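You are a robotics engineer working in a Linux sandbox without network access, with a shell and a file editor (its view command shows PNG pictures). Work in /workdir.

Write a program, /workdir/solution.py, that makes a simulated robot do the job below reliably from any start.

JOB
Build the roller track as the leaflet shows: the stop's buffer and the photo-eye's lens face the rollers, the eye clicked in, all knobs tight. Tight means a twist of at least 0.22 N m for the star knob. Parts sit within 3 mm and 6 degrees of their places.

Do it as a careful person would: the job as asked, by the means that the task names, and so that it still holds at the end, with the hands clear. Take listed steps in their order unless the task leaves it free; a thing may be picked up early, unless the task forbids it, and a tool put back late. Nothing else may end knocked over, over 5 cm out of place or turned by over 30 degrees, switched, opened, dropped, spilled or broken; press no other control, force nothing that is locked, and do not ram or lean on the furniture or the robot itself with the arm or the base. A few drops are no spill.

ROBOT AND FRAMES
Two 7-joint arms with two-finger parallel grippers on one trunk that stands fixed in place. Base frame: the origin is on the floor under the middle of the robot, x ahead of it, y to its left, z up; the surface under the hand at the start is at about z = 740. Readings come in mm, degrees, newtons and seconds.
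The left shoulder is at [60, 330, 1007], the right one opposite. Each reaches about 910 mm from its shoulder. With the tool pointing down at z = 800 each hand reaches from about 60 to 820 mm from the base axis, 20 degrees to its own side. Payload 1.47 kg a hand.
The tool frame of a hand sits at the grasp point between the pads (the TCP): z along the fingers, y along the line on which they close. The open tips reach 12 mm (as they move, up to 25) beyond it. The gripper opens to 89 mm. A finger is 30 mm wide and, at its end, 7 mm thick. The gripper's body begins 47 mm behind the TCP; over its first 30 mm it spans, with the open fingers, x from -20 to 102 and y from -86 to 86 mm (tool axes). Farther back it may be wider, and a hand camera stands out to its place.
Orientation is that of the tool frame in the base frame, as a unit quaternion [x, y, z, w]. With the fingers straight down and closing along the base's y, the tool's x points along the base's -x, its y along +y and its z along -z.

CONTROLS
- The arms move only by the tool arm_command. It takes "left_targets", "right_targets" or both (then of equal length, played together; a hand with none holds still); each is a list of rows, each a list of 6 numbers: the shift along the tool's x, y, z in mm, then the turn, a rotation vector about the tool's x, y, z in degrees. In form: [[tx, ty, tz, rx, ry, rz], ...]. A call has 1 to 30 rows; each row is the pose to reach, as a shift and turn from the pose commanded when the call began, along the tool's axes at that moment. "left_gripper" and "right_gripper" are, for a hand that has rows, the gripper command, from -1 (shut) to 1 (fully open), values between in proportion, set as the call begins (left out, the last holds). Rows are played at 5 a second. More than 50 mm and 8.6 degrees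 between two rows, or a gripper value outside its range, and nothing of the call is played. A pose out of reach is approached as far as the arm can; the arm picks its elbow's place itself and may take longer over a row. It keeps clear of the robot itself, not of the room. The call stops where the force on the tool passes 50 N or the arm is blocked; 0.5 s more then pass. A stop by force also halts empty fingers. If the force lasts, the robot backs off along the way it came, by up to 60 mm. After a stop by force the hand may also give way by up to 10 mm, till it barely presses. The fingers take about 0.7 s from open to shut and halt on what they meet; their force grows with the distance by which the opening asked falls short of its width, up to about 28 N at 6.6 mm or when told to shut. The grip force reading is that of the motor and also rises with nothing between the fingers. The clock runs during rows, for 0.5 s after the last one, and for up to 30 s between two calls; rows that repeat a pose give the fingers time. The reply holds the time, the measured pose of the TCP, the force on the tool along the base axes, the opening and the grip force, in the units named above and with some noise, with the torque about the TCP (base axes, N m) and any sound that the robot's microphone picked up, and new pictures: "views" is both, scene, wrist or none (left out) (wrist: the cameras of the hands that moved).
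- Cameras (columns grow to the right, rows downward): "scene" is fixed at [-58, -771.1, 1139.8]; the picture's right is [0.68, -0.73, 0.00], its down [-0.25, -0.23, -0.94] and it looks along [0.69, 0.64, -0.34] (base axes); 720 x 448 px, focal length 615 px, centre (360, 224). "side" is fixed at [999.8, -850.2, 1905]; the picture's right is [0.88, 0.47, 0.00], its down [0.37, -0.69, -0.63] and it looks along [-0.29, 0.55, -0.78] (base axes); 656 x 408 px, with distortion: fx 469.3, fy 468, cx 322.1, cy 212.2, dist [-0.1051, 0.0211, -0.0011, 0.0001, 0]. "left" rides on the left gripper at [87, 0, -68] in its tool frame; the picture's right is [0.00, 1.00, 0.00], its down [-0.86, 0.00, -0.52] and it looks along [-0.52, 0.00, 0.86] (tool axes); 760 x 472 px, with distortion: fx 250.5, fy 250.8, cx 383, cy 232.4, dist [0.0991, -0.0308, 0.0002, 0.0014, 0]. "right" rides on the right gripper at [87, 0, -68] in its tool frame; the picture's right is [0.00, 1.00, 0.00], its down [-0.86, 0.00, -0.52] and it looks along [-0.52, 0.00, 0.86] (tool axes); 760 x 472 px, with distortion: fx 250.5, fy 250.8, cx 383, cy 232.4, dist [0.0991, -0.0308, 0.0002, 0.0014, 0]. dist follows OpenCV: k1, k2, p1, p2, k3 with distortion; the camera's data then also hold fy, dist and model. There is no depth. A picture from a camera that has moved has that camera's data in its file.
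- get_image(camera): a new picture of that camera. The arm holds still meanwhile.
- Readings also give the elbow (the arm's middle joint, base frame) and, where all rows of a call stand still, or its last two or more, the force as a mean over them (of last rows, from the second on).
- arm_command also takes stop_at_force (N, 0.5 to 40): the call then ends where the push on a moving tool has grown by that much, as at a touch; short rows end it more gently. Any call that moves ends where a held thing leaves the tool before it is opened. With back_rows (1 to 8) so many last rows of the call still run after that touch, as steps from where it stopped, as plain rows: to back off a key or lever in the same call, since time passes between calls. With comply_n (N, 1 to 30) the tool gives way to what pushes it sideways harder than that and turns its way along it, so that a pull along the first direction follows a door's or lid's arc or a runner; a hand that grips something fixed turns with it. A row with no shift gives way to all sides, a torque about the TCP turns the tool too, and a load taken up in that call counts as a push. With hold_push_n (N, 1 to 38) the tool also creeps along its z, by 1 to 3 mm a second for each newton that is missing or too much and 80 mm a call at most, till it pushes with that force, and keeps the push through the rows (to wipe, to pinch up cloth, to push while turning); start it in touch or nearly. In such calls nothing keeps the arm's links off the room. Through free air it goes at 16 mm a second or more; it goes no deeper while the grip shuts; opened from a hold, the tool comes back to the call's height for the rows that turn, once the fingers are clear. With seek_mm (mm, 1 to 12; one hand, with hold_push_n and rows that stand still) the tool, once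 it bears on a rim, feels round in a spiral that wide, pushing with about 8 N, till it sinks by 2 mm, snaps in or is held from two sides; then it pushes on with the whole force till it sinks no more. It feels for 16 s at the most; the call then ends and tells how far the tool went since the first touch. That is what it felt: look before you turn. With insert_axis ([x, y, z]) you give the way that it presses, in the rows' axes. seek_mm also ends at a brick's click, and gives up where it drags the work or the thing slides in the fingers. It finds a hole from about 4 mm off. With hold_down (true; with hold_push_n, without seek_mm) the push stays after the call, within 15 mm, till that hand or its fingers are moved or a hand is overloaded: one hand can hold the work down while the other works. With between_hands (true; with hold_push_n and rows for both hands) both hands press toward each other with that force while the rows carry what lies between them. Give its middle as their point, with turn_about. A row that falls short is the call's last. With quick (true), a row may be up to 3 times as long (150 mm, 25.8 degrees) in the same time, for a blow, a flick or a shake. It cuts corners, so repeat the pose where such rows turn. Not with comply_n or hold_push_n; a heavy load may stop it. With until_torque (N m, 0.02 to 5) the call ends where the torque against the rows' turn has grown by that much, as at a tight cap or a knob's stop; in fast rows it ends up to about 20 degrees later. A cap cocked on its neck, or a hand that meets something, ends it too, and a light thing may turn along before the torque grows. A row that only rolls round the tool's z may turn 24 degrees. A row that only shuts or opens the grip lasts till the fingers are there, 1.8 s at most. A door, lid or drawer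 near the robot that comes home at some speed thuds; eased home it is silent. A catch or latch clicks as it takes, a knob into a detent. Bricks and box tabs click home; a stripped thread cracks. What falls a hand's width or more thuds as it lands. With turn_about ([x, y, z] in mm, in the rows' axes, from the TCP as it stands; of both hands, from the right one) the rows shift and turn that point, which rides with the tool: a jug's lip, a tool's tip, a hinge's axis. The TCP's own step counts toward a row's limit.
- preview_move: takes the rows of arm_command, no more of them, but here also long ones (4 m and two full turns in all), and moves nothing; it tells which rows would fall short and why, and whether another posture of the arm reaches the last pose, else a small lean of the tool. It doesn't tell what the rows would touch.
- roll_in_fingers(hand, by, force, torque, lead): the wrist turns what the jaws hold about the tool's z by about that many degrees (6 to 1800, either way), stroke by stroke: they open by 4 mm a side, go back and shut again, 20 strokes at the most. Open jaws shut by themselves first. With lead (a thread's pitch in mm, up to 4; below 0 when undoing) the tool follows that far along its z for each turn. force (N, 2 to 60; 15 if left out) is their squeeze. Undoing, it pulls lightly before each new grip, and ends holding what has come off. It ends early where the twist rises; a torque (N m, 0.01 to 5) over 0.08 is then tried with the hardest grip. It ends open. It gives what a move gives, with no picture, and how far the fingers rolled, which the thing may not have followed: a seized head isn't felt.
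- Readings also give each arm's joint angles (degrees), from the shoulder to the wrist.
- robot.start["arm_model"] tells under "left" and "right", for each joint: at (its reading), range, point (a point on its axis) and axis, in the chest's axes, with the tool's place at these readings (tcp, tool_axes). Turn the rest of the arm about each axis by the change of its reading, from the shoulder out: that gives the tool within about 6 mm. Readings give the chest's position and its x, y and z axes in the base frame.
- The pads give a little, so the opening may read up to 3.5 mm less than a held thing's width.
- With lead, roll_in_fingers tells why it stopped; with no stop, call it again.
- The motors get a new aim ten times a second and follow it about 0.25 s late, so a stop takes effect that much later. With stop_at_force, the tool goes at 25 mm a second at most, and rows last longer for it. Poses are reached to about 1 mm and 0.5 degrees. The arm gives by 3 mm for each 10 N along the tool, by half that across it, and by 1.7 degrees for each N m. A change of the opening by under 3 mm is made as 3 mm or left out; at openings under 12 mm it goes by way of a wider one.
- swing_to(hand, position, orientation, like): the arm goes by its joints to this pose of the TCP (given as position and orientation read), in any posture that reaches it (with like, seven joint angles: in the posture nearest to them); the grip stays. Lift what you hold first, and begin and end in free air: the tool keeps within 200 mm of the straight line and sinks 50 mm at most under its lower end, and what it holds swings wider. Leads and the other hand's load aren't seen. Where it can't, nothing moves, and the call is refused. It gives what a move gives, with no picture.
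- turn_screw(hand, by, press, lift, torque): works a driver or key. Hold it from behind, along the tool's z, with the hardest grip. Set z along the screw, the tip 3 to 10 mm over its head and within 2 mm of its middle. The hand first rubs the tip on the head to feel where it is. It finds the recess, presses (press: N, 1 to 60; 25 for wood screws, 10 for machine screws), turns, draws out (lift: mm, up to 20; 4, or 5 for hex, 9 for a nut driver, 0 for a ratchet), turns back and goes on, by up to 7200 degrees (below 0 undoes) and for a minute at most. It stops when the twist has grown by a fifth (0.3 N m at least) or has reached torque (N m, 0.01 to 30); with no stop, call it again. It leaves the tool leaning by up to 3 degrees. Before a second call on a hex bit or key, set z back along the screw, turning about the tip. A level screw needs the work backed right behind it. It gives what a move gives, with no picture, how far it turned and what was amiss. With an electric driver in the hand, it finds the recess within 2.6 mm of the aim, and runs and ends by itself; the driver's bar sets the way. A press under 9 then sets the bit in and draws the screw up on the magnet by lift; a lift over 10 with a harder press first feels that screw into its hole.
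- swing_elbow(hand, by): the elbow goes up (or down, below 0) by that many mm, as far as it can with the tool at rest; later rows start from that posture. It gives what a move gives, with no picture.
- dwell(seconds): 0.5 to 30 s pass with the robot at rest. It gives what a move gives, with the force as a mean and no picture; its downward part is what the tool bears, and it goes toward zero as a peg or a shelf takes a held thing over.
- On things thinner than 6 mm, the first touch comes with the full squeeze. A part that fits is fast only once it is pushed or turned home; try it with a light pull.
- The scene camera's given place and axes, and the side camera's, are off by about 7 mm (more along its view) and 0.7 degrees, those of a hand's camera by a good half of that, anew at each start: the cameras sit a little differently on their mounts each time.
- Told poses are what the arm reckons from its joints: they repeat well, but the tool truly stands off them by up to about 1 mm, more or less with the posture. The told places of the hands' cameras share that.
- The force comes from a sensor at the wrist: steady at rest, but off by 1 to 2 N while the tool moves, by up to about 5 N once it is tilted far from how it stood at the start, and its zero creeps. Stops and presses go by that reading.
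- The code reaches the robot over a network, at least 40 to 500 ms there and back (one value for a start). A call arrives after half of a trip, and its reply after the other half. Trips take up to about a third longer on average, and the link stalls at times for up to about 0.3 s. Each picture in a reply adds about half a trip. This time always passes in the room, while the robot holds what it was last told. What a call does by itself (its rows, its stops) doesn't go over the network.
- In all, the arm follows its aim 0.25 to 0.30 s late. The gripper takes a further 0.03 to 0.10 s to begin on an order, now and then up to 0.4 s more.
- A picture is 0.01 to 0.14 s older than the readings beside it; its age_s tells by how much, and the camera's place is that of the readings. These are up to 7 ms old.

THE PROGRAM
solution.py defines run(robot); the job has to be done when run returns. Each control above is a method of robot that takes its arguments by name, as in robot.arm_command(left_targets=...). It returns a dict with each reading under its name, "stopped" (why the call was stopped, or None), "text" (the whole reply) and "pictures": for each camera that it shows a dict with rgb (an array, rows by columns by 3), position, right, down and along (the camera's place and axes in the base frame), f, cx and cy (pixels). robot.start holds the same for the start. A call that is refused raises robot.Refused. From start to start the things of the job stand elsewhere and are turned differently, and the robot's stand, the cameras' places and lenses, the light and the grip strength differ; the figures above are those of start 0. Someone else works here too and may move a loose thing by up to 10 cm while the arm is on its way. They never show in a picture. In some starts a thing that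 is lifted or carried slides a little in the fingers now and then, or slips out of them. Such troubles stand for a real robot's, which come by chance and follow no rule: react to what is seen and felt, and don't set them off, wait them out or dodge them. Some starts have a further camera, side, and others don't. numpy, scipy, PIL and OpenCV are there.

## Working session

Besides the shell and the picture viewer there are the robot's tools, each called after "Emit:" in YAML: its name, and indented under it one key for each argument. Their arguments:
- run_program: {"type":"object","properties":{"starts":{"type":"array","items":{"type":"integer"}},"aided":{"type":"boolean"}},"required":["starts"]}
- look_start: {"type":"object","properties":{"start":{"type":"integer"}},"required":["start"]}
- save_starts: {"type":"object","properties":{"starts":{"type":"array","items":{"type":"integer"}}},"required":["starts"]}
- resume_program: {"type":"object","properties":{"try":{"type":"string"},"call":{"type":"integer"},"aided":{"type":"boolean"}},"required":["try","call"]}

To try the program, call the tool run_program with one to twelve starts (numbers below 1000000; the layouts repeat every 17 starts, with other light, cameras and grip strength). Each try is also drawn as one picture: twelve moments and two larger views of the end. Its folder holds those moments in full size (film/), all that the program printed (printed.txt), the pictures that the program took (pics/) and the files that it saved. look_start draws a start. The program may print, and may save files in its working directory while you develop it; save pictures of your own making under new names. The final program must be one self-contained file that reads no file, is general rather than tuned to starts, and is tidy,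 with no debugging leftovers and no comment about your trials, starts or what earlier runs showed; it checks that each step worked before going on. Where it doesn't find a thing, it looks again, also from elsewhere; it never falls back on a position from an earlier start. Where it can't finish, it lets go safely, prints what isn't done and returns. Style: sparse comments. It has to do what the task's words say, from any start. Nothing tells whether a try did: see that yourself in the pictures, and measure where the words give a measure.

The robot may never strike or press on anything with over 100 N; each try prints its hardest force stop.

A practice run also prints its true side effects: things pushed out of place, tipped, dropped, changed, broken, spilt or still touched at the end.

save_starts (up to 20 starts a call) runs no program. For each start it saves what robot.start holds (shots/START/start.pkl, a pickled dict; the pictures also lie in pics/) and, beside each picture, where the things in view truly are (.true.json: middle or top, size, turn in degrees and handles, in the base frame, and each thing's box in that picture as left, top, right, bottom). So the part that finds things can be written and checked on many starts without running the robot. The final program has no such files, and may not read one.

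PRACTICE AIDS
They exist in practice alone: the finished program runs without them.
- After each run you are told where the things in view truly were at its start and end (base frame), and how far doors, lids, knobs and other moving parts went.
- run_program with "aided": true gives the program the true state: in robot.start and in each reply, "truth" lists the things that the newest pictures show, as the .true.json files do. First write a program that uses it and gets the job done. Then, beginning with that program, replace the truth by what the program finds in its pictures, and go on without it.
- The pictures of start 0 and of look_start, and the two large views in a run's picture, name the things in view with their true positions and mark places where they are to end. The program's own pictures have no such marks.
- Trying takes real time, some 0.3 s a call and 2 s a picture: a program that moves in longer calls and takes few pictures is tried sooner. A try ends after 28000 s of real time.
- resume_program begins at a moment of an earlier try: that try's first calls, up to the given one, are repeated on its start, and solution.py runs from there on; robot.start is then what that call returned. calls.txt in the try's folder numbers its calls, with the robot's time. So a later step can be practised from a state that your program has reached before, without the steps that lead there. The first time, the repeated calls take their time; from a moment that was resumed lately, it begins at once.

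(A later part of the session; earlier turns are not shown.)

```bash
cd /workdir && ls && wc -l src/*.py && cat src/a_geometry.py src/b_parts.py
```

```text
dev
pics
runs
shots
solution.py
src
src_012
src_013
start0
v
  101 src/a_geometry.py
  314 src/b_parts.py
  386 src/c_vision.py
  179 src/d_arm.py
  115 src/e_plan.py
  713 src/f_job.py
 1808 total
"""Builds the roller track with two arms, guided by the hand cameras and the wrist forces.

Lengths are in mm, angles in degrees, and poses are 4 x 4 matrices in the base frame.
"""
from collections import namedtuple
from contextlib import suppress
from functools import lru_cache
from itertools import product

import cv2
import numpy as np
from scipy.spatial.distance import cdist
from scipy.spatial.transform import Rotation

BENCH = 740.0
X, Y, Z = np.eye(3)
DOWN = np.diag([-1.0, 1.0, -1.0, 1.0])


class Setback(Exception):
    """A step did not work and may be tried again."""


# ---------------------------------------------------------------- poses

def shift(*offset):
    pose = np.eye(4)
    pose[:3, 3] = np.hstack(offset)
    return pose


def turn(rotvec):
    pose = np.eye(4)
    pose[:3, :3] = Rotation.from_rotvec(rotvec, degrees=True).as_matrix()
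    return pose


def rotvec_of(pose):
    return Rotation.from_matrix(pose[:3, :3]).as_rotvec(degrees=True)


def about(point, motion):
    return shift(point) @ motion @ shift(-np.asarray(point))


def inv(pose):
    return np.linalg.inv(pose)


def apply(pose, points):
    return points @ pose[:3, :3].T + pose[:3, 3]


def norm(v):
    return np.linalg.norm(v, axis=-1)


def unit(v):
    return v / np.maximum(norm(v), 1e-9)[..., None]


def dot(a, b):
    return np.sum(a * b, axis=-1)


def wrap(angle):
    return (angle + 180) % 360 - 180


def bearing(v):
    return np.degrees(np.arctan2(v[..., 1], v[..., 0]))


def angle_about(axis, a, b):
    return np.degrees(np.arctan2(dot(np.cross(a, b), axis), dot(a, b)))


def tilt_between(a, b):
    """The smallest rotation vector that takes direction a to direction b."""
    axis = unit(np.cross(a, b))
    return axis * angle_about(axis, a, b)


def lean_and_yaw(tool):
    lean = tilt_between(-Z, tool[:3, 2])
    return lean, bearing((turn(-lean) @ tool @ DOWN)[:3, 0])


def tool_pose(position, yaw, lean=0.0):
    """The camera looks along yaw and rises as the tool leans."""
    return shift(position) @ turn(Z * yaw) @ turn(Y * lean) @ DOWN


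def raised(pose, height):
    return shift(0, 0, height) @ pose


def blend(a, b, share):
    return shift((b - a)[:3, 3] * share) @ a @ turn(rotvec_of(inv(a) @ b) * share)


# ---------------------------------------------------------------- shapes

def spread(a, b, step):
    count = max(1, int(6 * np.sqrt(norm(b - a)) / step))
    return a + np.outer((np.arange(count) + 0.5) / count, b - a), np.tile(unit(b - a), (count, 1))


def circle(centre, axis, radius, count):
    angle = np.arange(count)[:, None] * 2 * np.pi / count
    a, b = np.roll(axis, 1), np.roll(axis, 2)
    return centre + radius * (np.cos(angle) * a + np.sin(angle) * b), np.cos(angle) * b - np.sin(angle) * a


class Shape:
    """Boxes and round rods, with points along the edges that a camera can see."""

    def __init__(self, step=3.0):
        self.step = step
        self.boxes, self.rods, self.solids, self.edges = [], [], [], []

    def line(self, a, b):
        self.edges.append(spread(np.array(a, float), np.array(b, float), self.step))

    def ring(self, centre, axis, radius):
        self.edges.append(circle(np.array(centre), axis, radius, max(10, int(6.3 * radius / self.step))))

    def box(self, xs, ys, zs, outlined=True):
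        corners = np.array(list(product(xs, ys, zs)), float)
        self.boxes.append((corners.min(0), corners.max(0)))
        sides = [(a, b) for a, b in product(corners, corners) if np.sum(a != b) == 1 and np.sum(b - a) > 0]
        self.solids.append(np.vstack([corners] + [np.linspace(a, b, int(norm(b - a) / 15) + 2)[1:-1] for a, b in sides]))
        if outlined:
            for a, b in sides:
                self.line(a, b)

    def rod(self, centre, axis, radius, span, rims=(0, 1), outlined=True):
        ends = [np.array(centre) + axis * t for t in span]
        self.rods.append((ends, axis, radius, outlined))
        stations = np.linspace(*ends, int((span[1] - span[0]) / 20) + 2)
        self.solids.append(np.vstack([circle(station, axis, radius, 16)[0] for station in stations]))
        for i in rims:
            self.ring(ends[i], axis, radius)

    def cloud(self):
        return np.vstack(self.solids)

    def outline(self, eye):
        edges = list(self.edges)
        for (a, b), axis, radius, outlined in self.rods:
            toward = (eye - a) * (1 - axis)
            if outlined and norm(toward) > 1.05 * radius:
                share = radius / norm(toward)
                for side in (-1, 1):
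                    rim = radius * (share * unit(toward) + side * np.sqrt(1 - share ** 2) * np.cross(axis, unit(toward)))
                    edges.append(spread(a + rim, b + rim, self.step))
        return np.vstack([e[0] for e in edges]), np.vstack([e[1] for e in edges])

    def hides(self, points, eye, margin):
        """Which points the shape, grown by the margin, hides from the eye."""
        ray = eye - points
        ray[np.abs(ray) < 1e-6] = 1e-6
        hidden = np.zeros(len(points), bool)
        for low, high in self.boxes:
            a, b = (low - margin - points) / ray, (high + margin - points) / ray
            hidden |= np.maximum(np.minimum(a, b).max(1), 0) < np.maximum(a, b).min(1)
        for (low, high), axis, radius, _ in self.rods:
            start, way = (points - low) * (1 - axis), ray * (1 - axis)
            middle = -dot(start, way) / dot(way, way)
            half = np.sqrt(np.maximum(middle ** 2 - (dot(start, start) - (radius + margin) ** 2) / dot(way, way), 0))
            a, b = ((low - points) @ axis - margin) / (ray @ axis), ((high - points) @ axis + margin) / (ray @ axis)
            hidden |= (np.maximum(np.maximum(middle - half, np.minimum(a, b)), 0)
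                       < np.minimum(middle + half, np.maximum(a, b)))
        return hidden


def tip_length(width):
    """How far the fingertips reach beyond the tool's centre."""
    return np.sqrt(55 ** 2 - (width / 2 - 8.9) ** 2) - 31.0


def hand_shape(width):
    """The parts of the hand that its own camera sees."""
    shape, tip, inner = Shape(), tip_length(width), width / 2
    for side in (-1, 1):
        shape.box((-15, 15), (side * inner, side * (inner + 7)), (tip - 14, tip), False)
        shape.box((-15, 15), (side * inner, side * (inner + 12)), (tip - 38, tip - 14), False)
        shape.box((-16, 16), (side * (inner + 2), side * (inner + 22)), (tip - 56, tip - 38), False)
        shape.box((-18, 18), (side * max(inner / 2, 8), side * (inner + 38)), (-100, tip - 56), False)
    shape.box((-20, 56), (-36, 36), (-100, -59), False)
    return shape


# Along the track x runs toward the stop and y toward the photo-eye; z is up from the bench.
SLOTS, STOP_SLOT = (-140.0, -80.0, -20.0, 40.0, 100.0), 152.0
STUDS = ((-110.0, 90.0), (70.0, 90.0), (-110.0, -90.0), (70.0, -90.0))
PLATE_TOP, STUD_TOP = 61.8, 125.0
SOCKET, SOCKET_FLOOR, SOCKET_TOP = (118.0, 126.8), 50.5, 60.5


def frame_shape():
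    shape = Shape(4.0)
    notches = [(x, 4.4, 12.1) for x in SLOTS] + [(STOP_SLOT, 5.4, 23.0)]
    for side in (-1, 1):
        ys, left = (side * 80.1, side * 100.2), -170.0
        profile = [(left, 6.8), (left, PLATE_TOP)]
        for x, half, depth in notches:
            shape.box((left, x - half), ys, (6.8, PLATE_TOP), False)
            shape.box((x - half - 1, x + half + 1), ys, (6.8, PLATE_TOP - depth), False)
            profile += [(x - half, PLATE_TOP), (x - half, PLATE_TOP - depth),
                        (x + half, PLATE_TOP - depth), (x + half, PLATE_TOP)]
            left = x + half
        shape.box((left, 170), ys, (6.8, PLATE_TOP), False)
        profile += [(170, PLATE_TOP), (170, 6.8)]
        for (x, z), (next_x, next_z) in zip(profile, profile[1:] + profile[:1]):
            shape.line((x, ys[0], z), (x, ys[1], z))
            for y in ys:
                shape.line((x, y, z), (next_x, y, next_z))
    for x, y in STUDS:
        shape.rod((x, y, 0), Z, 3.6, (PLATE_TOP, 112), ())
        shape.rod((x, y, 0), Z, 4.0, (112, STUD_TOP), (1,))
    for x, _ in STUDS[:2]:
        shape.box((x - 12, x + 12), (-80, 80), (8, 22.7))
    x, y = SOCKET
    shape.box((x - 14, x + 14), (100, y + 19), (40, SOCKET_TOP), False)
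    return shape


def roller_shape():
    shape = Shape()
    shape.rod((0, 0, 0), Y, 19.05, (-75.1, 75.1))
    shape.rod((0, 0, 0), Y, 15.6, (-78.5, 78.5), (0, 1), False)
    shape.rod((0, 0, 0), Y, 3.5, (-98.8, -78.5), (0,))
    shape.rod((0, 0, 0), Y, 3.5, (78.5, 98.8), (1,))
    return shape


def stop_shape():
    shape = Shape()
    shape.box((-9, 9), (-78.5, 78.5), (0, 66))
    shape.box((-14.8, -9), (-67.5, 67.5), (46.5, 63.8))
    for side in (-1, 1):
        shape.box((-5, 5), (side * 78.5, side * 100), (13.2, 50.2))
    return shape


def eye_shape():
    shape = Shape(2.0)
    shape.box((-10, 10), (-15, 15), (0, 46))
    return shape


def spacer_shape():
    shape = Shape(1.5)
    shape.rod((0, 0, 0), Z, 10.0, (-16, 16))
    for z in (-16, 16):
        shape.ring((0, 0, z), Z, 4.2)
    return shape


def rail_shape():
    shape = Shape()
    shape.box((-135, 135), (-13, 13), (-9, 9))
    for x, z in product((-90, 90), (-9, 9)):
        shape.edges.append(circle(np.array([x, 0, z]), Z, 4.25, 24))
    return shape


def knob_shape():
    shape = Shape(1.5)
    shape.rod((0, 0, 0), Z, 10.7, (0, 11.8))
    shape.rod((0, 0, 0), Z, 14.6, (16.5, 29.6), (), False)
    angle = np.arange(70) * 2 * np.pi / 70
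    rim = (17.9 + 1.8 * np.cos(7 * angle))[:, None] * circle(0, Z, 1, 70)[0]
    for z, scale in ((17.5, 1), (27, 1), (30, 0.86)):
        shape.edges.append((scale * rim + Z * z, unit(np.roll(rim, -1, 0) - np.roll(rim, 1, 0))))
    for lobe in unit(rim[::10]):
        shape.rod(16 * lobe, Z, 3.5, (17.5, 27), ())
    return shape


def rack_shape():
    shape = Shape(6.0)
    shape.box((-150, 150), (-81, 81), (0, 6))
    for side in (-1, 1):
        shape.box((-150, 150), (side * 81, side * 93), (0, 36))
    return shape


def leaflet_shape():
    shape = Shape(6.0)
    shape.box((0, 200), (-210, 210), (0, 6), False)
    for step in range(10):
        shape.box((15 * step + 7, 160), (-210, 210), (6 + 26 * step, 32 + 26 * step), False)
    shape.line((0, -210, 6), (0, 210, 6))
    for y in (-210, 210):
        shape.line((0, y, 6), (149, y, 263))
    return shape


# ---------------------------------------------------------------- parts

# Where on the pads a part is taken: offset across the finger, depth from its tip, and cost.
PAD_SPOTS = ((0, 19, 0.0), (0, 13, 0.3), (0, 8, 1.0), (0, 4, 2.0), (0, 1.5, 3.5), (8, 11, 1.8), (8, 5, 2.7), (-8, 5, 2.7))
LEANS = (-30, -15, 0, 8, 15, 22, 30, 37, 45, 52, 60)


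def grasps(point, yaws, width, best_lean=0, leans=(-15, 45), cost=0.0, turned=(0, 0, 0), centre=(0, 0, 0),
           spots=PAD_SPOTS):
    """Tool poses in a part's frame: from above it, leaning about the line on which the fingers close."""
    return [(about(centre, turn(turned)) @ tool_pose(point, yaw, lean) @ shift(x, 0, depth - tip_length(width)), width,
             cost + extra + ((lean - best_lean) / 28) ** 2 + max(-lean, 0) / 30)
            for yaw, lean, (x, depth, extra) in product(yaws, LEANS, spots) if leans[0] <= lean <= leans[1]]


class Kind:
    """A sort of thing on the bench.

    rests: the ways it may lie, the usual one first. twins: turns that leave it the same.
    yaws: the range in which to look for it. guesses and phases: placings and spins that its colours cannot tell apart.
    marks: dark spots that tell its flips apart. entry: the height over its seat at which it first
    meets the frame. caught: the height from which it would drop into its seat.
    brink: a tilt from which it falls the right way up."""

    def __init__(self, name, count, shape, colour, rests=((0, 0, 0),), holds=(), twins=(np.eye(4),), axis=None,
                 yaws=(0, 180), guesses=(np.eye(4),), phases=(0,), height=None, marks=(), flips=(),
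                 entry=0, caught=0, brink=None):
        self.name, self.count, self.shape, self.colour = name, count, shape, colour
        self.axis, self.yaws, self.guesses, self.height, self.marks = axis, yaws, guesses, height, marks
        self.phases, self.entry, self.caught = phases, entry, caught
        self.cloud = shape.cloud()
        self.middle = (self.cloud.min(0) + self.cloud.max(0)) / 2
        size = np.ptp(self.cloud, axis=0)
        self.length = (size > 150) * (size == size.max()) * 1.0
        self.rests = [self.resting(turn(rest)) for rest in rests]
        self.brink = brink and self.resting(turn(brink))
        self.twins, self.flips = (np.array([about(self.middle * Z, t) for t in turns]) for turns in (twins, flips))
        self.grasps, self.widths, self.costs = map(np.array, zip(*holds)) if holds else ([], [], [])

    def resting(self, pose):
        """The pose, shifted onto the bench at the origin."""
        return shift(-apply(pose, self.middle)[:2], BENCH - apply(pose, self.cloud)[:, 2].min()) @ pose


def spins(axis, step, flips=(0,)):
    return [turn(X * flip) @ turn(axis * angle) for flip in flips for angle in range(0, 360, step)]


def roller_kind(name, count, colour):
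    holds = [g for y in (0, -20, 20) for g in grasps((0, y, 2), [90], 38, 12, cost=abs(y) / 8)]
    kind = Kind(name, count, roller_shape(), colour, holds=holds, twins=spins(Y, 10, (0, 180)), axis=Y, entry=24, caught=7,
                guesses=[shift(x, 0, 0) for x in (0, -14, 14)])
    kind.rests.append(raised(kind.rests[0], 11))
    return kind


def eye_grasps():
    holds = grasps((0, 0, 36), (90, 270), 20, 15)
    for x in (0, -3, 3):
        holds += grasps((x, 0, 36), (0, 180), 30, 15, (-30, 60), abs(x) / 6)
    for angle, (yaws, width) in product((-90, 90), (((0, 180), 30), ((90, 270), 46))):
        holds += grasps((0, 0, 26), yaws, width, 0, (0, 60), 0, Y * angle, (0, 0, 23))
    for angle in (-90, 90):
        holds += grasps((0, 0, 30), (90, 270), 20, 0, (0, 60), 0, X * angle, (0, 0, 25))
    return holds


FRAME = Kind("track frame", 1, frame_shape(), "blue", yaws=(-180, 0), height=PLATE_TOP,
             guesses=[turn(Z * yaw) @ shift(x, 0, 0) for yaw in (0, 180) for x in (0, -60, 60)])
FRAME.rests = [shift(0, 0, BENCH)]
RACK = Kind("roller rack", 1, rack_shape(), "wood")
LEAFLET = Kind("leaflet", 1, leaflet_shape(), "pale", yaws=(-40, 40), height=20,
               guesses=[shift(12, y, 0) for y in range(-100, 101, 25)])
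STEEL, RUBBER = roller_kind("steel roller", 4, "grey"), roller_kind("rubber roller", 1, "red")
STOP = Kind("end stop", 1, stop_shape(), "yellow", [(0, 0, 0), (0, 90, 0), (0, -96, 0), (90, 0, 0)], entry=36, caught=10,
            guesses=spins(Z, 180), flips=spins(Z, 180),
            marks=[((-14.8, y, 55), (-9, y, 28), -X, (0, 12, 4), 1.0) for y in (-40, 0, 40)],
            holds=[g for y in (0, -25, 25) for g in grasps((-2.9, y, 55), (90, 270), 23.8, 10, cost=abs(y) / 8)]
            + [g for angle in (-90, 90) for g in grasps((0, 0, 36), (90, 270), 66, 20, (0, 52), 2, Y * angle, (0, 0, 33))])
EYE = Kind("photo-eye", 1, eye_shape(), "orange", [(0, 90, 0), (0, 0, 0), (90, 0, 0)], eye_grasps(), entry=10, caught=6.5,
           flips=spins(Z, 180, (0, 180)),
           marks=[((0, -15, 33.7), (0, -15, 12.3), -Y, (3, 0, 4), 1.0), ((0, -5.5, 46), (0, 10.5, 46), Z, (0.8, 0.8, 0), 0.7)])
SPACER = Kind("spacer", 4, spacer_shape(), "grey", [(0, 0, 0), (90, 0, 0)], axis=Z, entry=63, caught=20,
              twins=spins(Z, 15, (0, 180)),
              holds=grasps((0, 0, 8), [0], 20, 20, (-30, 60)) + grasps((0, 0, 3), [0], 32, 0, (0, 30), 1, X * 90))
RAIL = Kind("guide rail", 2, rail_shape(), "pale", [(0, 0, 0), (90, 0, 0)], entry=31, caught=10, brink=(44, 0, 0),
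            twins=spins(Z, 180, (0, 180)),
            holds=[g for x in (0, -20, 20) for g in grasps((x, 0, 2.5), [0], 26, 8, cost=abs(x) / 8)]
            + grasps((0, 0, 5), [0], 18, 0, (0, 30), 0, X * 90))
KNOB = Kind("star knob", 4, knob_shape(), "dark", [(0, 0, 0), (0, -90, 0), (0, -68, 0), (180, 0, 0)], axis=Z,
            entry=5.8, caught=3, twins=spins(Z, 15), phases=(0, 17, 34),
            holds=grasps((0, 0, 22), [0], 37.3, 8, (-30, 60))
            + grasps((0, 0, 5), [270], 21, 52, (52, 60), 0, X * 90, (0, 0, 5), PAD_SPOTS[3:5]))
PARTS = (RUBBER, STEEL, STOP, RAIL, EYE, KNOB, SPACER)

KNOB_START, KNOB_TIGHT = 119.2, 112.0
STEPS = ([(RUBBER if x == SLOTS[1] else STEEL, shift(x, 0, 53.3)) for x in SLOTS[::-1]]
         + [(STOP, shift(STOP_SLOT, 0, 25.7)), (EYE, shift(SOCKET, SOCKET_FLOOR))]
         + [(SPACER, shift(stud, 78)) for stud in STUDS]
         + [(RAIL, shift(-20, y, 103)) for y in (90, -90)]
         + [(KNOB, shift(stud, KNOB_START)) for stud in STUDS])


class Body:
    """step and seat: where it is mounted, if it is; wariness: extra cost of grasps that went wrong."""

    def __init__(self, kind, pose):
        self.kind, self.pose = kind, pose
        self.step, self.seat, self.oriented = None, None, not kind.marks
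        self.wariness = np.zeros((2, len(kind.grasps)))

    def middle(self):
        return apply(self.pose, self.kind.middle)
```

```bash
cd /workdir && cat src/c_vision.py
```

```text
# ---------------------------------------------------------------- pictures

CAMERA_PLACE = np.array([87.0, 0.0, -68.0])
COLOURS = {
    "bench": lambda g, b, light: (np.abs(g) < 0.08) & (np.abs(b) < 0.05),
    "blue": lambda g, b, light: b > 0.28,
    "red": lambda g, b, light: (g < -0.7) & (b > -0.14),
    "yellow": lambda g, b, light: (g > -0.55) & (b < -0.5),
    "orange": lambda g, b, light: (g < -0.48) & (b < -0.1) & (light - g > 0.8),
    "wood": lambda g, b, light: (g < -0.36) & (g > -0.85) & (b < -0.05) & (b > -0.6),
    "grey": lambda g, b, light: (g > -0.42) & (b > -0.03) & (b < 0.28) & (b - 0.5 * g > 0.075),
    "pale": lambda g, b, light: (g > -0.42) & (g < -0.12) & (np.abs(b - 0.05) < 0.18) & (light > 0.12),
    "dark": lambda g, b, light: (g > -0.42) & (b > 0) & (b < 0.28) & (b - 0.5 * g > 0.11) & (light < 0.4),
}
FLOOR_COLOURS = ("grey", "pale", "dark")


def paint(canvas, points, value):
    cv2.fillConvexPoly(canvas, cv2.convexHull(np.round(points * 4).astype(np.int32)), value, shift=2)


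def grown(image, radius):
    return cv2.dilate(image, cv2.getStructuringElement(cv2.MORPH_ELLIPSE, (2 * radius + 1,) * 2))


def sample(image, points, method=cv2.INTER_NEAREST):
    points = np.atleast_3d(points.T).T.astype(np.float32)
    return cv2.remap(image, points[..., 0], points[..., 1], method)


class View:
    """One picture of a hand camera, freed of its distortion."""

    def __init__(self, arm, picture):
        self.arm, self.tool, self.width = arm, arm.pose, arm.width
        self.told = shift(apply(arm.pose, CAMERA_PLACE))
        self.told[:3, :3] = np.c_[picture["right"], picture["down"], picture["along"]]
        f, cx, cy = picture["f"], picture["cx"], picture["cy"]
        lens = np.array([[f, 0, cx], [0, picture.get("fy", f), cy], [0, 0, 1]])
        self.lens = np.array([[1.06 * f, 0, cx], [0, 1.06 * f, cy], [0, 0, 1]])
        rows, columns = picture["rgb"].shape[:2]
        us, vs = cv2.initUndistortRectifyMap(lens, np.array(picture.get("dist", np.zeros(5))), None,
                                             self.lens, (columns, rows), cv2.CV_32F)
        self.rgb = cv2.remap(picture["rgb"], us, vs, cv2.INTER_CUBIC)
        self.inside = (us > 2) & (us < columns - 3) & (vs > 2) & (vs < rows - 3)
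        self.inside[[0, 1, -2, -1]] = self.inside[:, [0, 1, -2, -1]] = False
        self.place(10)
        self.tones, self.masks = self.against_bench(), {}

    def place(self, margin=4):
        """Takes over the arm's camera calibration and masks out the hand."""
        self.pose = self.told @ self.arm.mount
        hand = self.silhouette(hand_shape(self.width).solids, self.tool)
        self.open = (self.inside & (grown(hand, margin) == 0)).astype(np.uint8)

    def against_bench(self):
        """Greenness, blueness and brightness of each pixel, compared with the bench top."""
        red, green, blue = cv2.split(np.log(cv2.GaussianBlur(self.rgb.astype(np.float32), (0, 0), 0.8) + 4))
        tones = np.stack([green - red, blue - green, np.maximum(np.maximum(red, green), blue)], axis=-1)
        bench = (tones[..., 0] > 0.17) & (np.abs(tones[..., 1] + 0.04) < 0.1) & (self.open > 0)
        if bench.sum() > 5000:
            self.arm.bench_tone = np.median(tones[bench], axis=0)
        return (tones - self.arm.bench_tone).astype(np.float16)

    def coloured(self, colour):
        if colour not in self.masks:
            self.masks[colour] = COLOURS[colour](*np.moveaxis(self.tones.astype(np.float32), -1, 0)).astype(np.uint8)
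        return self.masks[colour]

    def project(self, points):
        local = (points - self.pose[:3, 3]) @ self.pose[:3, :3]
        return (local / np.maximum(local[..., 2:], 1)) @ self.lens[:2].T

    def sees(self, points):
        return sample(self.open, self.project(points))[0] > 0

    def silhouette(self, solids, pose):
        canvas = np.zeros(self.inside.shape, np.uint8)
        for solid in solids:
            points = apply(pose, solid)
            points = points[(points - self.pose[:3, 3]) @ self.pose[:3, 2] > 8]
            if len(points) > 2:
                paint(canvas, self.project(points), 1)
        return canvas

    def visible_edges(self, body, others):
        eye = self.pose[:3, 3]
        own_eye = apply(inv(body.pose), eye)
        points, tangents = body.kind.shape.outline(own_eye)
        shown = self.sees(apply(body.pose, points))
        shown[shown] = ~body.kind.shape.hides(points[shown], own_eye, -0.3)
        points, tangents = apply(body.pose, points[shown]), tangents[shown] @ body.pose[:3, :3].T
        across = np.cross(unit(points - eye), tangents)
        shown = norm(across) > 0.35
        for other in others:
            if other is not body and shown.any():
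                back = inv(other.pose)
                shown[shown] = ~other.kind.shape.hides(apply(back, points[shown]), apply(back, eye), 1.2)
        return points[shown], tangents[shown], unit(across[shown])

    def match(self, body, others, reach):
        """Model edge points, their pixel gradients, and the offset and strength of the nearest image edge."""
        points, tangents, across = self.visible_edges(body, others)
        if not len(points):
            return points, across, np.zeros(0), np.zeros(0)
        pixels = self.project(points)
        along = unit(self.project(points + 0.1 * tangents) - pixels)
        normal = along[:, ::-1] * [-1, 1]
        gradient = across * dot(self.project(points + 0.1 * across) - pixels, normal)[:, None] * 10
        steps = np.arange(-reach - 1.5, reach + 1.6, 0.5)
        line = pixels[:, None] + steps[:, None] * normal[:, None]
        profile = sum(sample(self.rgb, line + k * along[:, None], cv2.INTER_LINEAR).astype(np.float32)
                      for k in (-1, 0, 1)) / 3
        edge = norm(profile[:, 2:] - profile[:, :-2])
        peak = (edge[:, 1:-1] >= edge[:, 2:]) & (edge[:, 1:-1] >= edge[:, :-2])
        merit = np.sqrt(edge[:, 1:-1]) * peak * np.exp(-0.5 * (steps[2:-2] / (0.6 * reach)) ** 2)
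        if reach > 4:
            own = sample(self.coloured(body.kind.colour), line).astype(np.float32)
            merit *= 0.4 + np.abs(cv2.Sobel(cv2.blur(own, (5, 1)), -1, 1, 0, ksize=1))[:, 2:-2] * 2.5
        best = merit.argmax(1)
        before, top, after = (edge[np.arange(len(best)), best + k] for k in range(3))
        offset = steps[2:-2][best] + 0.25 * (before - after) / np.minimum(before - 2 * top + after, -1e-3)
        return points, gradient, np.clip(offset, -reach, reach), np.clip((top - 4) / 8, 0, 1) * (merit.max(1) > 0)


def motion_columns(points, gradient, centre, axes):
    return np.c_[gradient @ axes, np.radians(np.cross(points - centre, gradient)) @ axes]


def robust_step(jacobian, offset, weight, sigma, so_far, reach):
    step = np.zeros(len(sigma))
    for _ in range(6):
        w = 0.5 * weight / (1 + ((offset - jacobian @ step) / (0.25 * reach)) ** 2)
        step = np.linalg.solve(jacobian.T @ (jacobian * w[:, None]) + np.diag(1 / sigma ** 2),
                               jacobian.T @ (w * offset) - so_far / sigma ** 2)
    return step


def fit(body, views, others, sigma, reaches=(6, 4, 2.5, 2), axes=np.eye(3)):
    """Moves the body onto the image edges; gives the share of its edge points found there."""
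    so_far, score = np.zeros(6), 0.0
    for reach in reaches:
        points, gradient, offset, weight = map(np.concatenate, zip(*[v.match(body, others, reach) for v in views]))
        if len(points) < 12:
            return 0.0
        centre = body.middle()
        jacobian = motion_columns(points, gradient, centre, axes)
        trust = min(1.0, 40 * len(views) / len(points))
        step = robust_step(jacobian, offset, trust * weight, np.array(sigma, float), so_far, reach)
        so_far += step
        body.pose = shift(axes @ step[:3]) @ about(centre, turn(axes @ step[3:])) @ body.pose
        score = np.sum(weight * np.exp(-0.5 * (offset - jacobian @ step) ** 2)) / max(len(points), 30)
    return score


def levelled(pose):
    return shift(pose[:2, 3], BENCH) @ turn(Z * bearing(pose[:, 0]))


def calibrate(frame, views, others, reaches):
    """Finds the frame and the true mounting of the cameras together."""
    arms = list(dict.fromkeys(view.arm for view in views))
    frame.pose = levelled(frame.pose)
    first = 6 + 6 * len(arms)
    sigma = np.r_[20, 20, 0.05, 0.005, 0.005, 5, np.tile([8, 8, 8, 0.7, 0.7, 0.7], len(arms)), [0.4] * 3 * len(views)]
    total = np.zeros(len(sigma))
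    for reach in reaches:
        rows = []
        for i, view in enumerate(views):
            points, gradient, offset, weight = view.match(frame, others, reach)
            jacobian, column = np.zeros((len(points), len(sigma))), 6 + 6 * arms.index(view.arm)
            jacobian[:, :6] = motion_columns(points, gradient, frame.pose[:3, 3], np.eye(3))
            jacobian[:, column:column + 6] = -motion_columns(points, gradient, view.pose[:3, 3], view.pose[:3, :3])
            jacobian[:, first + 3 * i:first + 3 * i + 3] = -gradient
            rows.append((jacobian, offset, weight))
        jacobian, offset, weight = map(np.concatenate, zip(*rows))
        step = robust_step(jacobian, offset, weight, sigma, total, reach)
        total += step
        frame.pose = shift(step[:3]) @ about(frame.pose[:3, 3], turn(step[3:6])) @ frame.pose
        for arm, change in zip(arms, step[6:first].reshape(-1, 6)):
            arm.mount = arm.mount @ shift(change[:3]) @ turn(change[3:])
        for view, slack in zip(views, total[first:].reshape(-1, 3)):
            view.pose = shift(slack) @ view.told @ view.arm.mount
    log("calibrated", total[6:first], np.std(total[first:].reshape(-1, 3), 0))  # dev
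    for view in views:
        view.place()
    return np.mean(weight * np.exp(-0.5 * (offset - jacobian @ step) ** 2))


# ---------------------------------------------------------------- finding things

WORK_AREA = (np.array([210.0, -720.0]), np.array([1110.0, 720.0]))
CELL = 3.0
NUDGES = [motion for sign in (-1, 1) for motion in (shift(5 * sign * X), shift(5 * sign * Y), turn(18 * sign * Z))]


def plan_view(views, masks, area, height):
    """From +1 where the views show the mask at that height to -1 where they show something else."""
    xs, ys = np.meshgrid(*[np.arange(low, high, CELL) for low, high in zip(*area)])
    points = np.stack([xs, ys, np.full(xs.shape, height)], axis=-1)
    total, weights = np.zeros(xs.shape), np.full(xs.shape, 0.02)
    for view, mask in zip(views, masks):
        ray = unit(points - view.pose[:3, 3])
        value = sample(mask, view.project(points), cv2.INTER_LINEAR)
        weight = ray[..., 2] ** 2 * (ray @ view.pose[:3, 2] > 0.2)
        total += weight * value
        weights += weight * np.abs(value)
    return (total / weights).astype(np.float32)


def stencil(kind, pose, height):
    """+1 spread over the part's section at that height and -1 over a band around it."""
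    half = int(norm(apply(pose, kind.cloud)[:, :2]).max() / CELL) + 5
    inside = np.zeros((2 * half + 1,) * 2, np.uint8)
    for solid in kind.shape.solids:
        points = apply(pose, solid)
        if points[:, 2].min() < height < points[:, 2].max():
            paint(inside, points[:, :2] / CELL + half, 1)
    band = grown(inside, 3) - grown(inside, 1)
    return (inside / max(inside.sum(), 1) - band / max(band.sum(), 1)).astype(np.float32)


def hunches(kind, rest, views, masks, area):
    """Placings of the resting part at which the colours suggest it."""
    points = apply(rest, kind.cloud)
    low = points[:, 2].min()
    levels = [low + share * (kind.height or np.ptp(points[:, 2])) for share in (0.25, 0.88)]
    plans = [plan_view(views, masks, area, level) for level in levels]
    upright = kind.axis is not None and abs(rest[2, :3] @ kind.axis) > 0.99
    step = np.clip(400 / np.ptp(points[:, :2], axis=0).max(), 2, 15)
    yaws = [0] if upright else np.arange(*(kind.yaws if rest[2, 2] > 0.8 else (0, 360)), step)
    best, best_yaw = np.full(plans[0].shape, -1.0, np.float32), np.zeros(plans[0].shape)
    for yaw in yaws:
        response = sum(cv2.filter2D(plan, -1, stencil(kind, turn(Z * yaw) @ rest, level),
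                                    borderType=cv2.BORDER_CONSTANT) for plan, level in zip(plans, levels)) / 4
        best_yaw[response > best] = yaw
        best = np.maximum(best, response)
    rows, columns = np.nonzero((best == grown(best, 5)) & (best > 0.22))
    return [(best[r, c], shift(area[0] + CELL * np.array([c, r]), 0) @ turn(Z * best_yaw[r, c]))
            for r, c in sorted(zip(rows, columns), key=lambda cell: -best[cell])[:20]]


def nearest_views(views, point, count=4):
    seeing = [view for view in views if view.sees(point + 12 * np.array([X, Y, -X, -Y])).sum() > 1]
    return sorted(seeing, key=lambda view: norm(view.pose[:3, 3] - point))[:count]


def around(point, radius):
    return point[:2] - radius, point[:2] + radius


def frame_hunches(views, area=WORK_AREA):
    places = hunches(FRAME, FRAME.rests[0], views, colour_masks(FRAME, views), area)
    return [place @ guess @ FRAME.rests[0] for _, place in places[:1] for guess in FRAME.guesses]


def resting_slack(kind=None):
    return [8, 8, 3, 1.5, 1.5, 8] if kind in (STEEL, RUBBER) else [8, 8, 0.2, 0.1, 0.1, 10]


def colour_masks(kind, views, known=(), bench=None):
    """+1 for the part's colour, -1 for others, and 0 on the hand, on known things and off the bench."""
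    masks = []
    for view in views:
        free = view.open * (1 if bench is None else view.silhouette([bench], np.eye(4)))
        for body in known:
            if body.kind is not RACK:
                free[view.silhouette(body.kind.shape.solids, body.pose) > 0] = 0
        masks.append(np.where(view.coloured(kind.colour), 1, -1).astype(np.float32) * free)
    return masks


def find(kind, views, known, bench, wanted, area=WORK_AREA, rests=None, slack=None):
    """The most likely bodies of a kind among what the known ones leave unexplained."""
    masks, candidates = colour_masks(kind, views, known, bench if kind.colour in FLOOR_COLOURS else None), []
    large, slack = kind not in PARTS, slack or resting_slack(kind)
    for rest in rests or kind.rests:
        places = [(hunch, place) for hunch, place in hunches(kind, rest, views, masks, area)
                  if not any(overlap(Body(kind, place @ rest), other) for other in known)]
        for hunch, place in places[:wanted + 3]:
            near = views if large else nearest_views(views, apply(place @ rest, kind.middle))
            if near:
                bodies = [Body(kind, place @ guess @ rest) for guess in kind.guesses]
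                scores = [fit(body, near, known, slack, (20, 12, 6, 3)) if large else refit(body, near, known, slack)
                          for body in bodies]
                log("   ?", kind.name, bodies[np.argmax(scores)].middle(), "hunch", hunch, "fit", max(scores))  # dev
                if max(scores) > max(0.42, 0.85 - hunch):
                    candidates.append((max(scores) + 0.5 * hunch, bodies[np.argmax(scores)]))
    found = []
    for _, body in sorted(candidates, key=lambda c: -c[0]):
        if len(found) < wanted and not any(overlap(body, other) for other in known + found):
            found.append(body)
    return found


def refit(body, views, others, sigma, axes=np.eye(3), reaches=(10, 6, 4, 2.5, 2), slides=(0, -9, 9)):
    """As fit, but from several beginnings; a round part keeps its spin."""
    kind, start, middle, trials = body.kind, body.pose, body.middle(), []
    for phase, slide in product(kind.phases, slides if kind.length.any() else (0,)):
        body.pose = start @ turn(Z * phase) @ shift(slide * kind.length)
        trials.append((fit(body, views, others, sigma, reaches, axes), body.pose))
    score, body.pose = max(trials, key=lambda trial: trial[0])
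    if kind.axis is not None:
        tilt = tilt_between(start[:3, :3] @ kind.axis, body.pose[:3, :3] @ kind.axis)
        body.pose = shift(body.middle() - middle) @ about(middle, turn(tilt)) @ start
    body.pose = raised(body.pose, max(BENCH - apply(body.pose, kind.cloud)[:, 2].min(), 0))
    return score


def fit_widely(body, views, others, sigma):
    """As refit, but a poor fit is tried again from places round about."""
    best = (refit(body, views, others, sigma), body.pose)
    for _ in range(3):
        reached, start, middle = *best, apply(best[1], body.kind.middle)
        for motion in NUDGES if 0.2 < reached < 0.62 else ():
            body.pose = about(middle, motion) @ start
            best = max(best, (refit(body, views, others, sigma), body.pose), key=lambda trial: trial[0])
        if best[0] < reached + 0.03:
            break
    score, body.pose = best
    return score


def fit_in_hand(body, view, pad):
    """Finds a held part: it may sit firm, have sunk, or have slewed about the pads as well."""
    kind, nominal, closing = body.kind, body.pose, view.tool[:3, 1]
    level = unit(np.cross(closing, Z))
    axes, spin = np.c_[level, closing, np.cross(level, closing)], 12 if kind is KNOB else 0.5
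    tries = [(0, 0, 0, (1, 0.5, 1.2, 0.4, 1.5, spin), 0)]
    tries += [(0, drop, 0, (0.9, 0.5, 4, 0.4, 1.5, spin), 0.04) for drop in (3, 8, 14)]
    tries += [(along, drop, angle, (4, 0.5, 4, 0.5, 6, spin), 0.1) for along, drop, angle in
              product((0, -8, 8) if kind.length.any() else (0,), (0, 6, 12), (0, -9, 9, -20, 20, -32, 32))]
    best, expected = (-np.inf, 0, nominal), len(view.visible_edges(body, [])[0])
    for along, drop, angle, slack, handicap in tries:
        if best[0] > 0.86 - handicap:
            break
        body.pose = start = shift(axes @ [along, 0, -drop]) @ about(pad, turn(closing * angle)) @ nominal
        score = refit(body, [view], [], slack, axes, (8, 4, 2.5, 2), (0,))
        moved = np.r_[(body.middle() - apply(start, kind.middle)) @ axes, rotvec_of(body.pose @ inv(start)) @ axes]
        shown = min(len(view.visible_edges(body, [])[0]) / max(expected, 1), 1)
        merit = score - 0.4 * (1 - shown) - handicap - abs(angle) / 400 - 0.015 * np.sum((moved / slack) ** 2)
        best = max(best, (merit, score, body.pose), key=lambda trial: trial[0])
        log("   ? hand", (along, drop, angle), score, merit, moved)  # dev
    body.pose = best[2]
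    return best[1]


def bench_outline(views):
    plan = plan_view(views, [(view.coloured("bench") * 2.0 - 1).astype(np.float32) * view.open for view in views],
                     WORK_AREA, BENCH)
    rows, columns = np.nonzero(cv2.erode((plan > 0.5).astype(np.uint8), np.ones((7, 7))))
    corners = cv2.convexHull(np.float32(WORK_AREA[0] + CELL * np.c_[columns, rows]))[:, 0]
    corners = np.c_[corners, np.full(len(corners), BENCH)]
    return np.linspace(corners, np.roll(corners, 1, 0), 60).reshape(-1, 3)


def overlap(a, b):
    local = apply(inv(b.pose), a.middle())
    return any(np.all((local > solid.min(0) - 4) & (local < solid.max(0) + 4)) for solid in b.kind.shape.solids)


def orient(body, views, others):
    """Flips the model so that its dark marks lie where they are seen; tells if that is sure."""
    options = []
    for flip in body.kind.flips:
        pose, support = body.pose @ flip, 0.0
        for (spot, plain, normal, size, dark), view in product(body.kind.marks, views):
            patch = np.array(list(product((-1, 0, 1), repeat=3))) * size
            points = apply(pose, np.vstack([spot + patch, plain + patch]))
            camera = view.pose[:3, 3]
            facing = unit(camera - points[13]) @ pose[:3, :3] @ normal
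            sharp = facing * min(max(size), 4) ** 0.5 * 250 / norm(camera - points[13])
            if sharp > 0.55 and view.sees(points).all() and not any(
                    b.kind.shape.hides(apply(inv(b.pose), points), apply(inv(b.pose), camera), 1).any()
                    for b in others if b is not body):
                green = sample(view.rgb, view.project(points), cv2.INTER_LINEAR)[0, :, 1] + 4.0
                contrast = np.log(green[27:].mean() / green[:27].mean()) / dark
                support += min(sharp, 1.5) * (np.clip(contrast, -0.5, 1) - 0.35)
        options.append((support, pose))
    options.sort(key=lambda option: -option[0])
    log("  support", body.kind.name, np.array([o[0] for o in options]), rotvec_of(inv(body.pose) @ options[0][1]).round())  # dev
    lead = options[0][0] - options[1][0]
    if lead > 0:
        body.pose = options[0][1]
    return lead > 0.4 and (options[0][0] > 0.3 or len(options) == 2)
```

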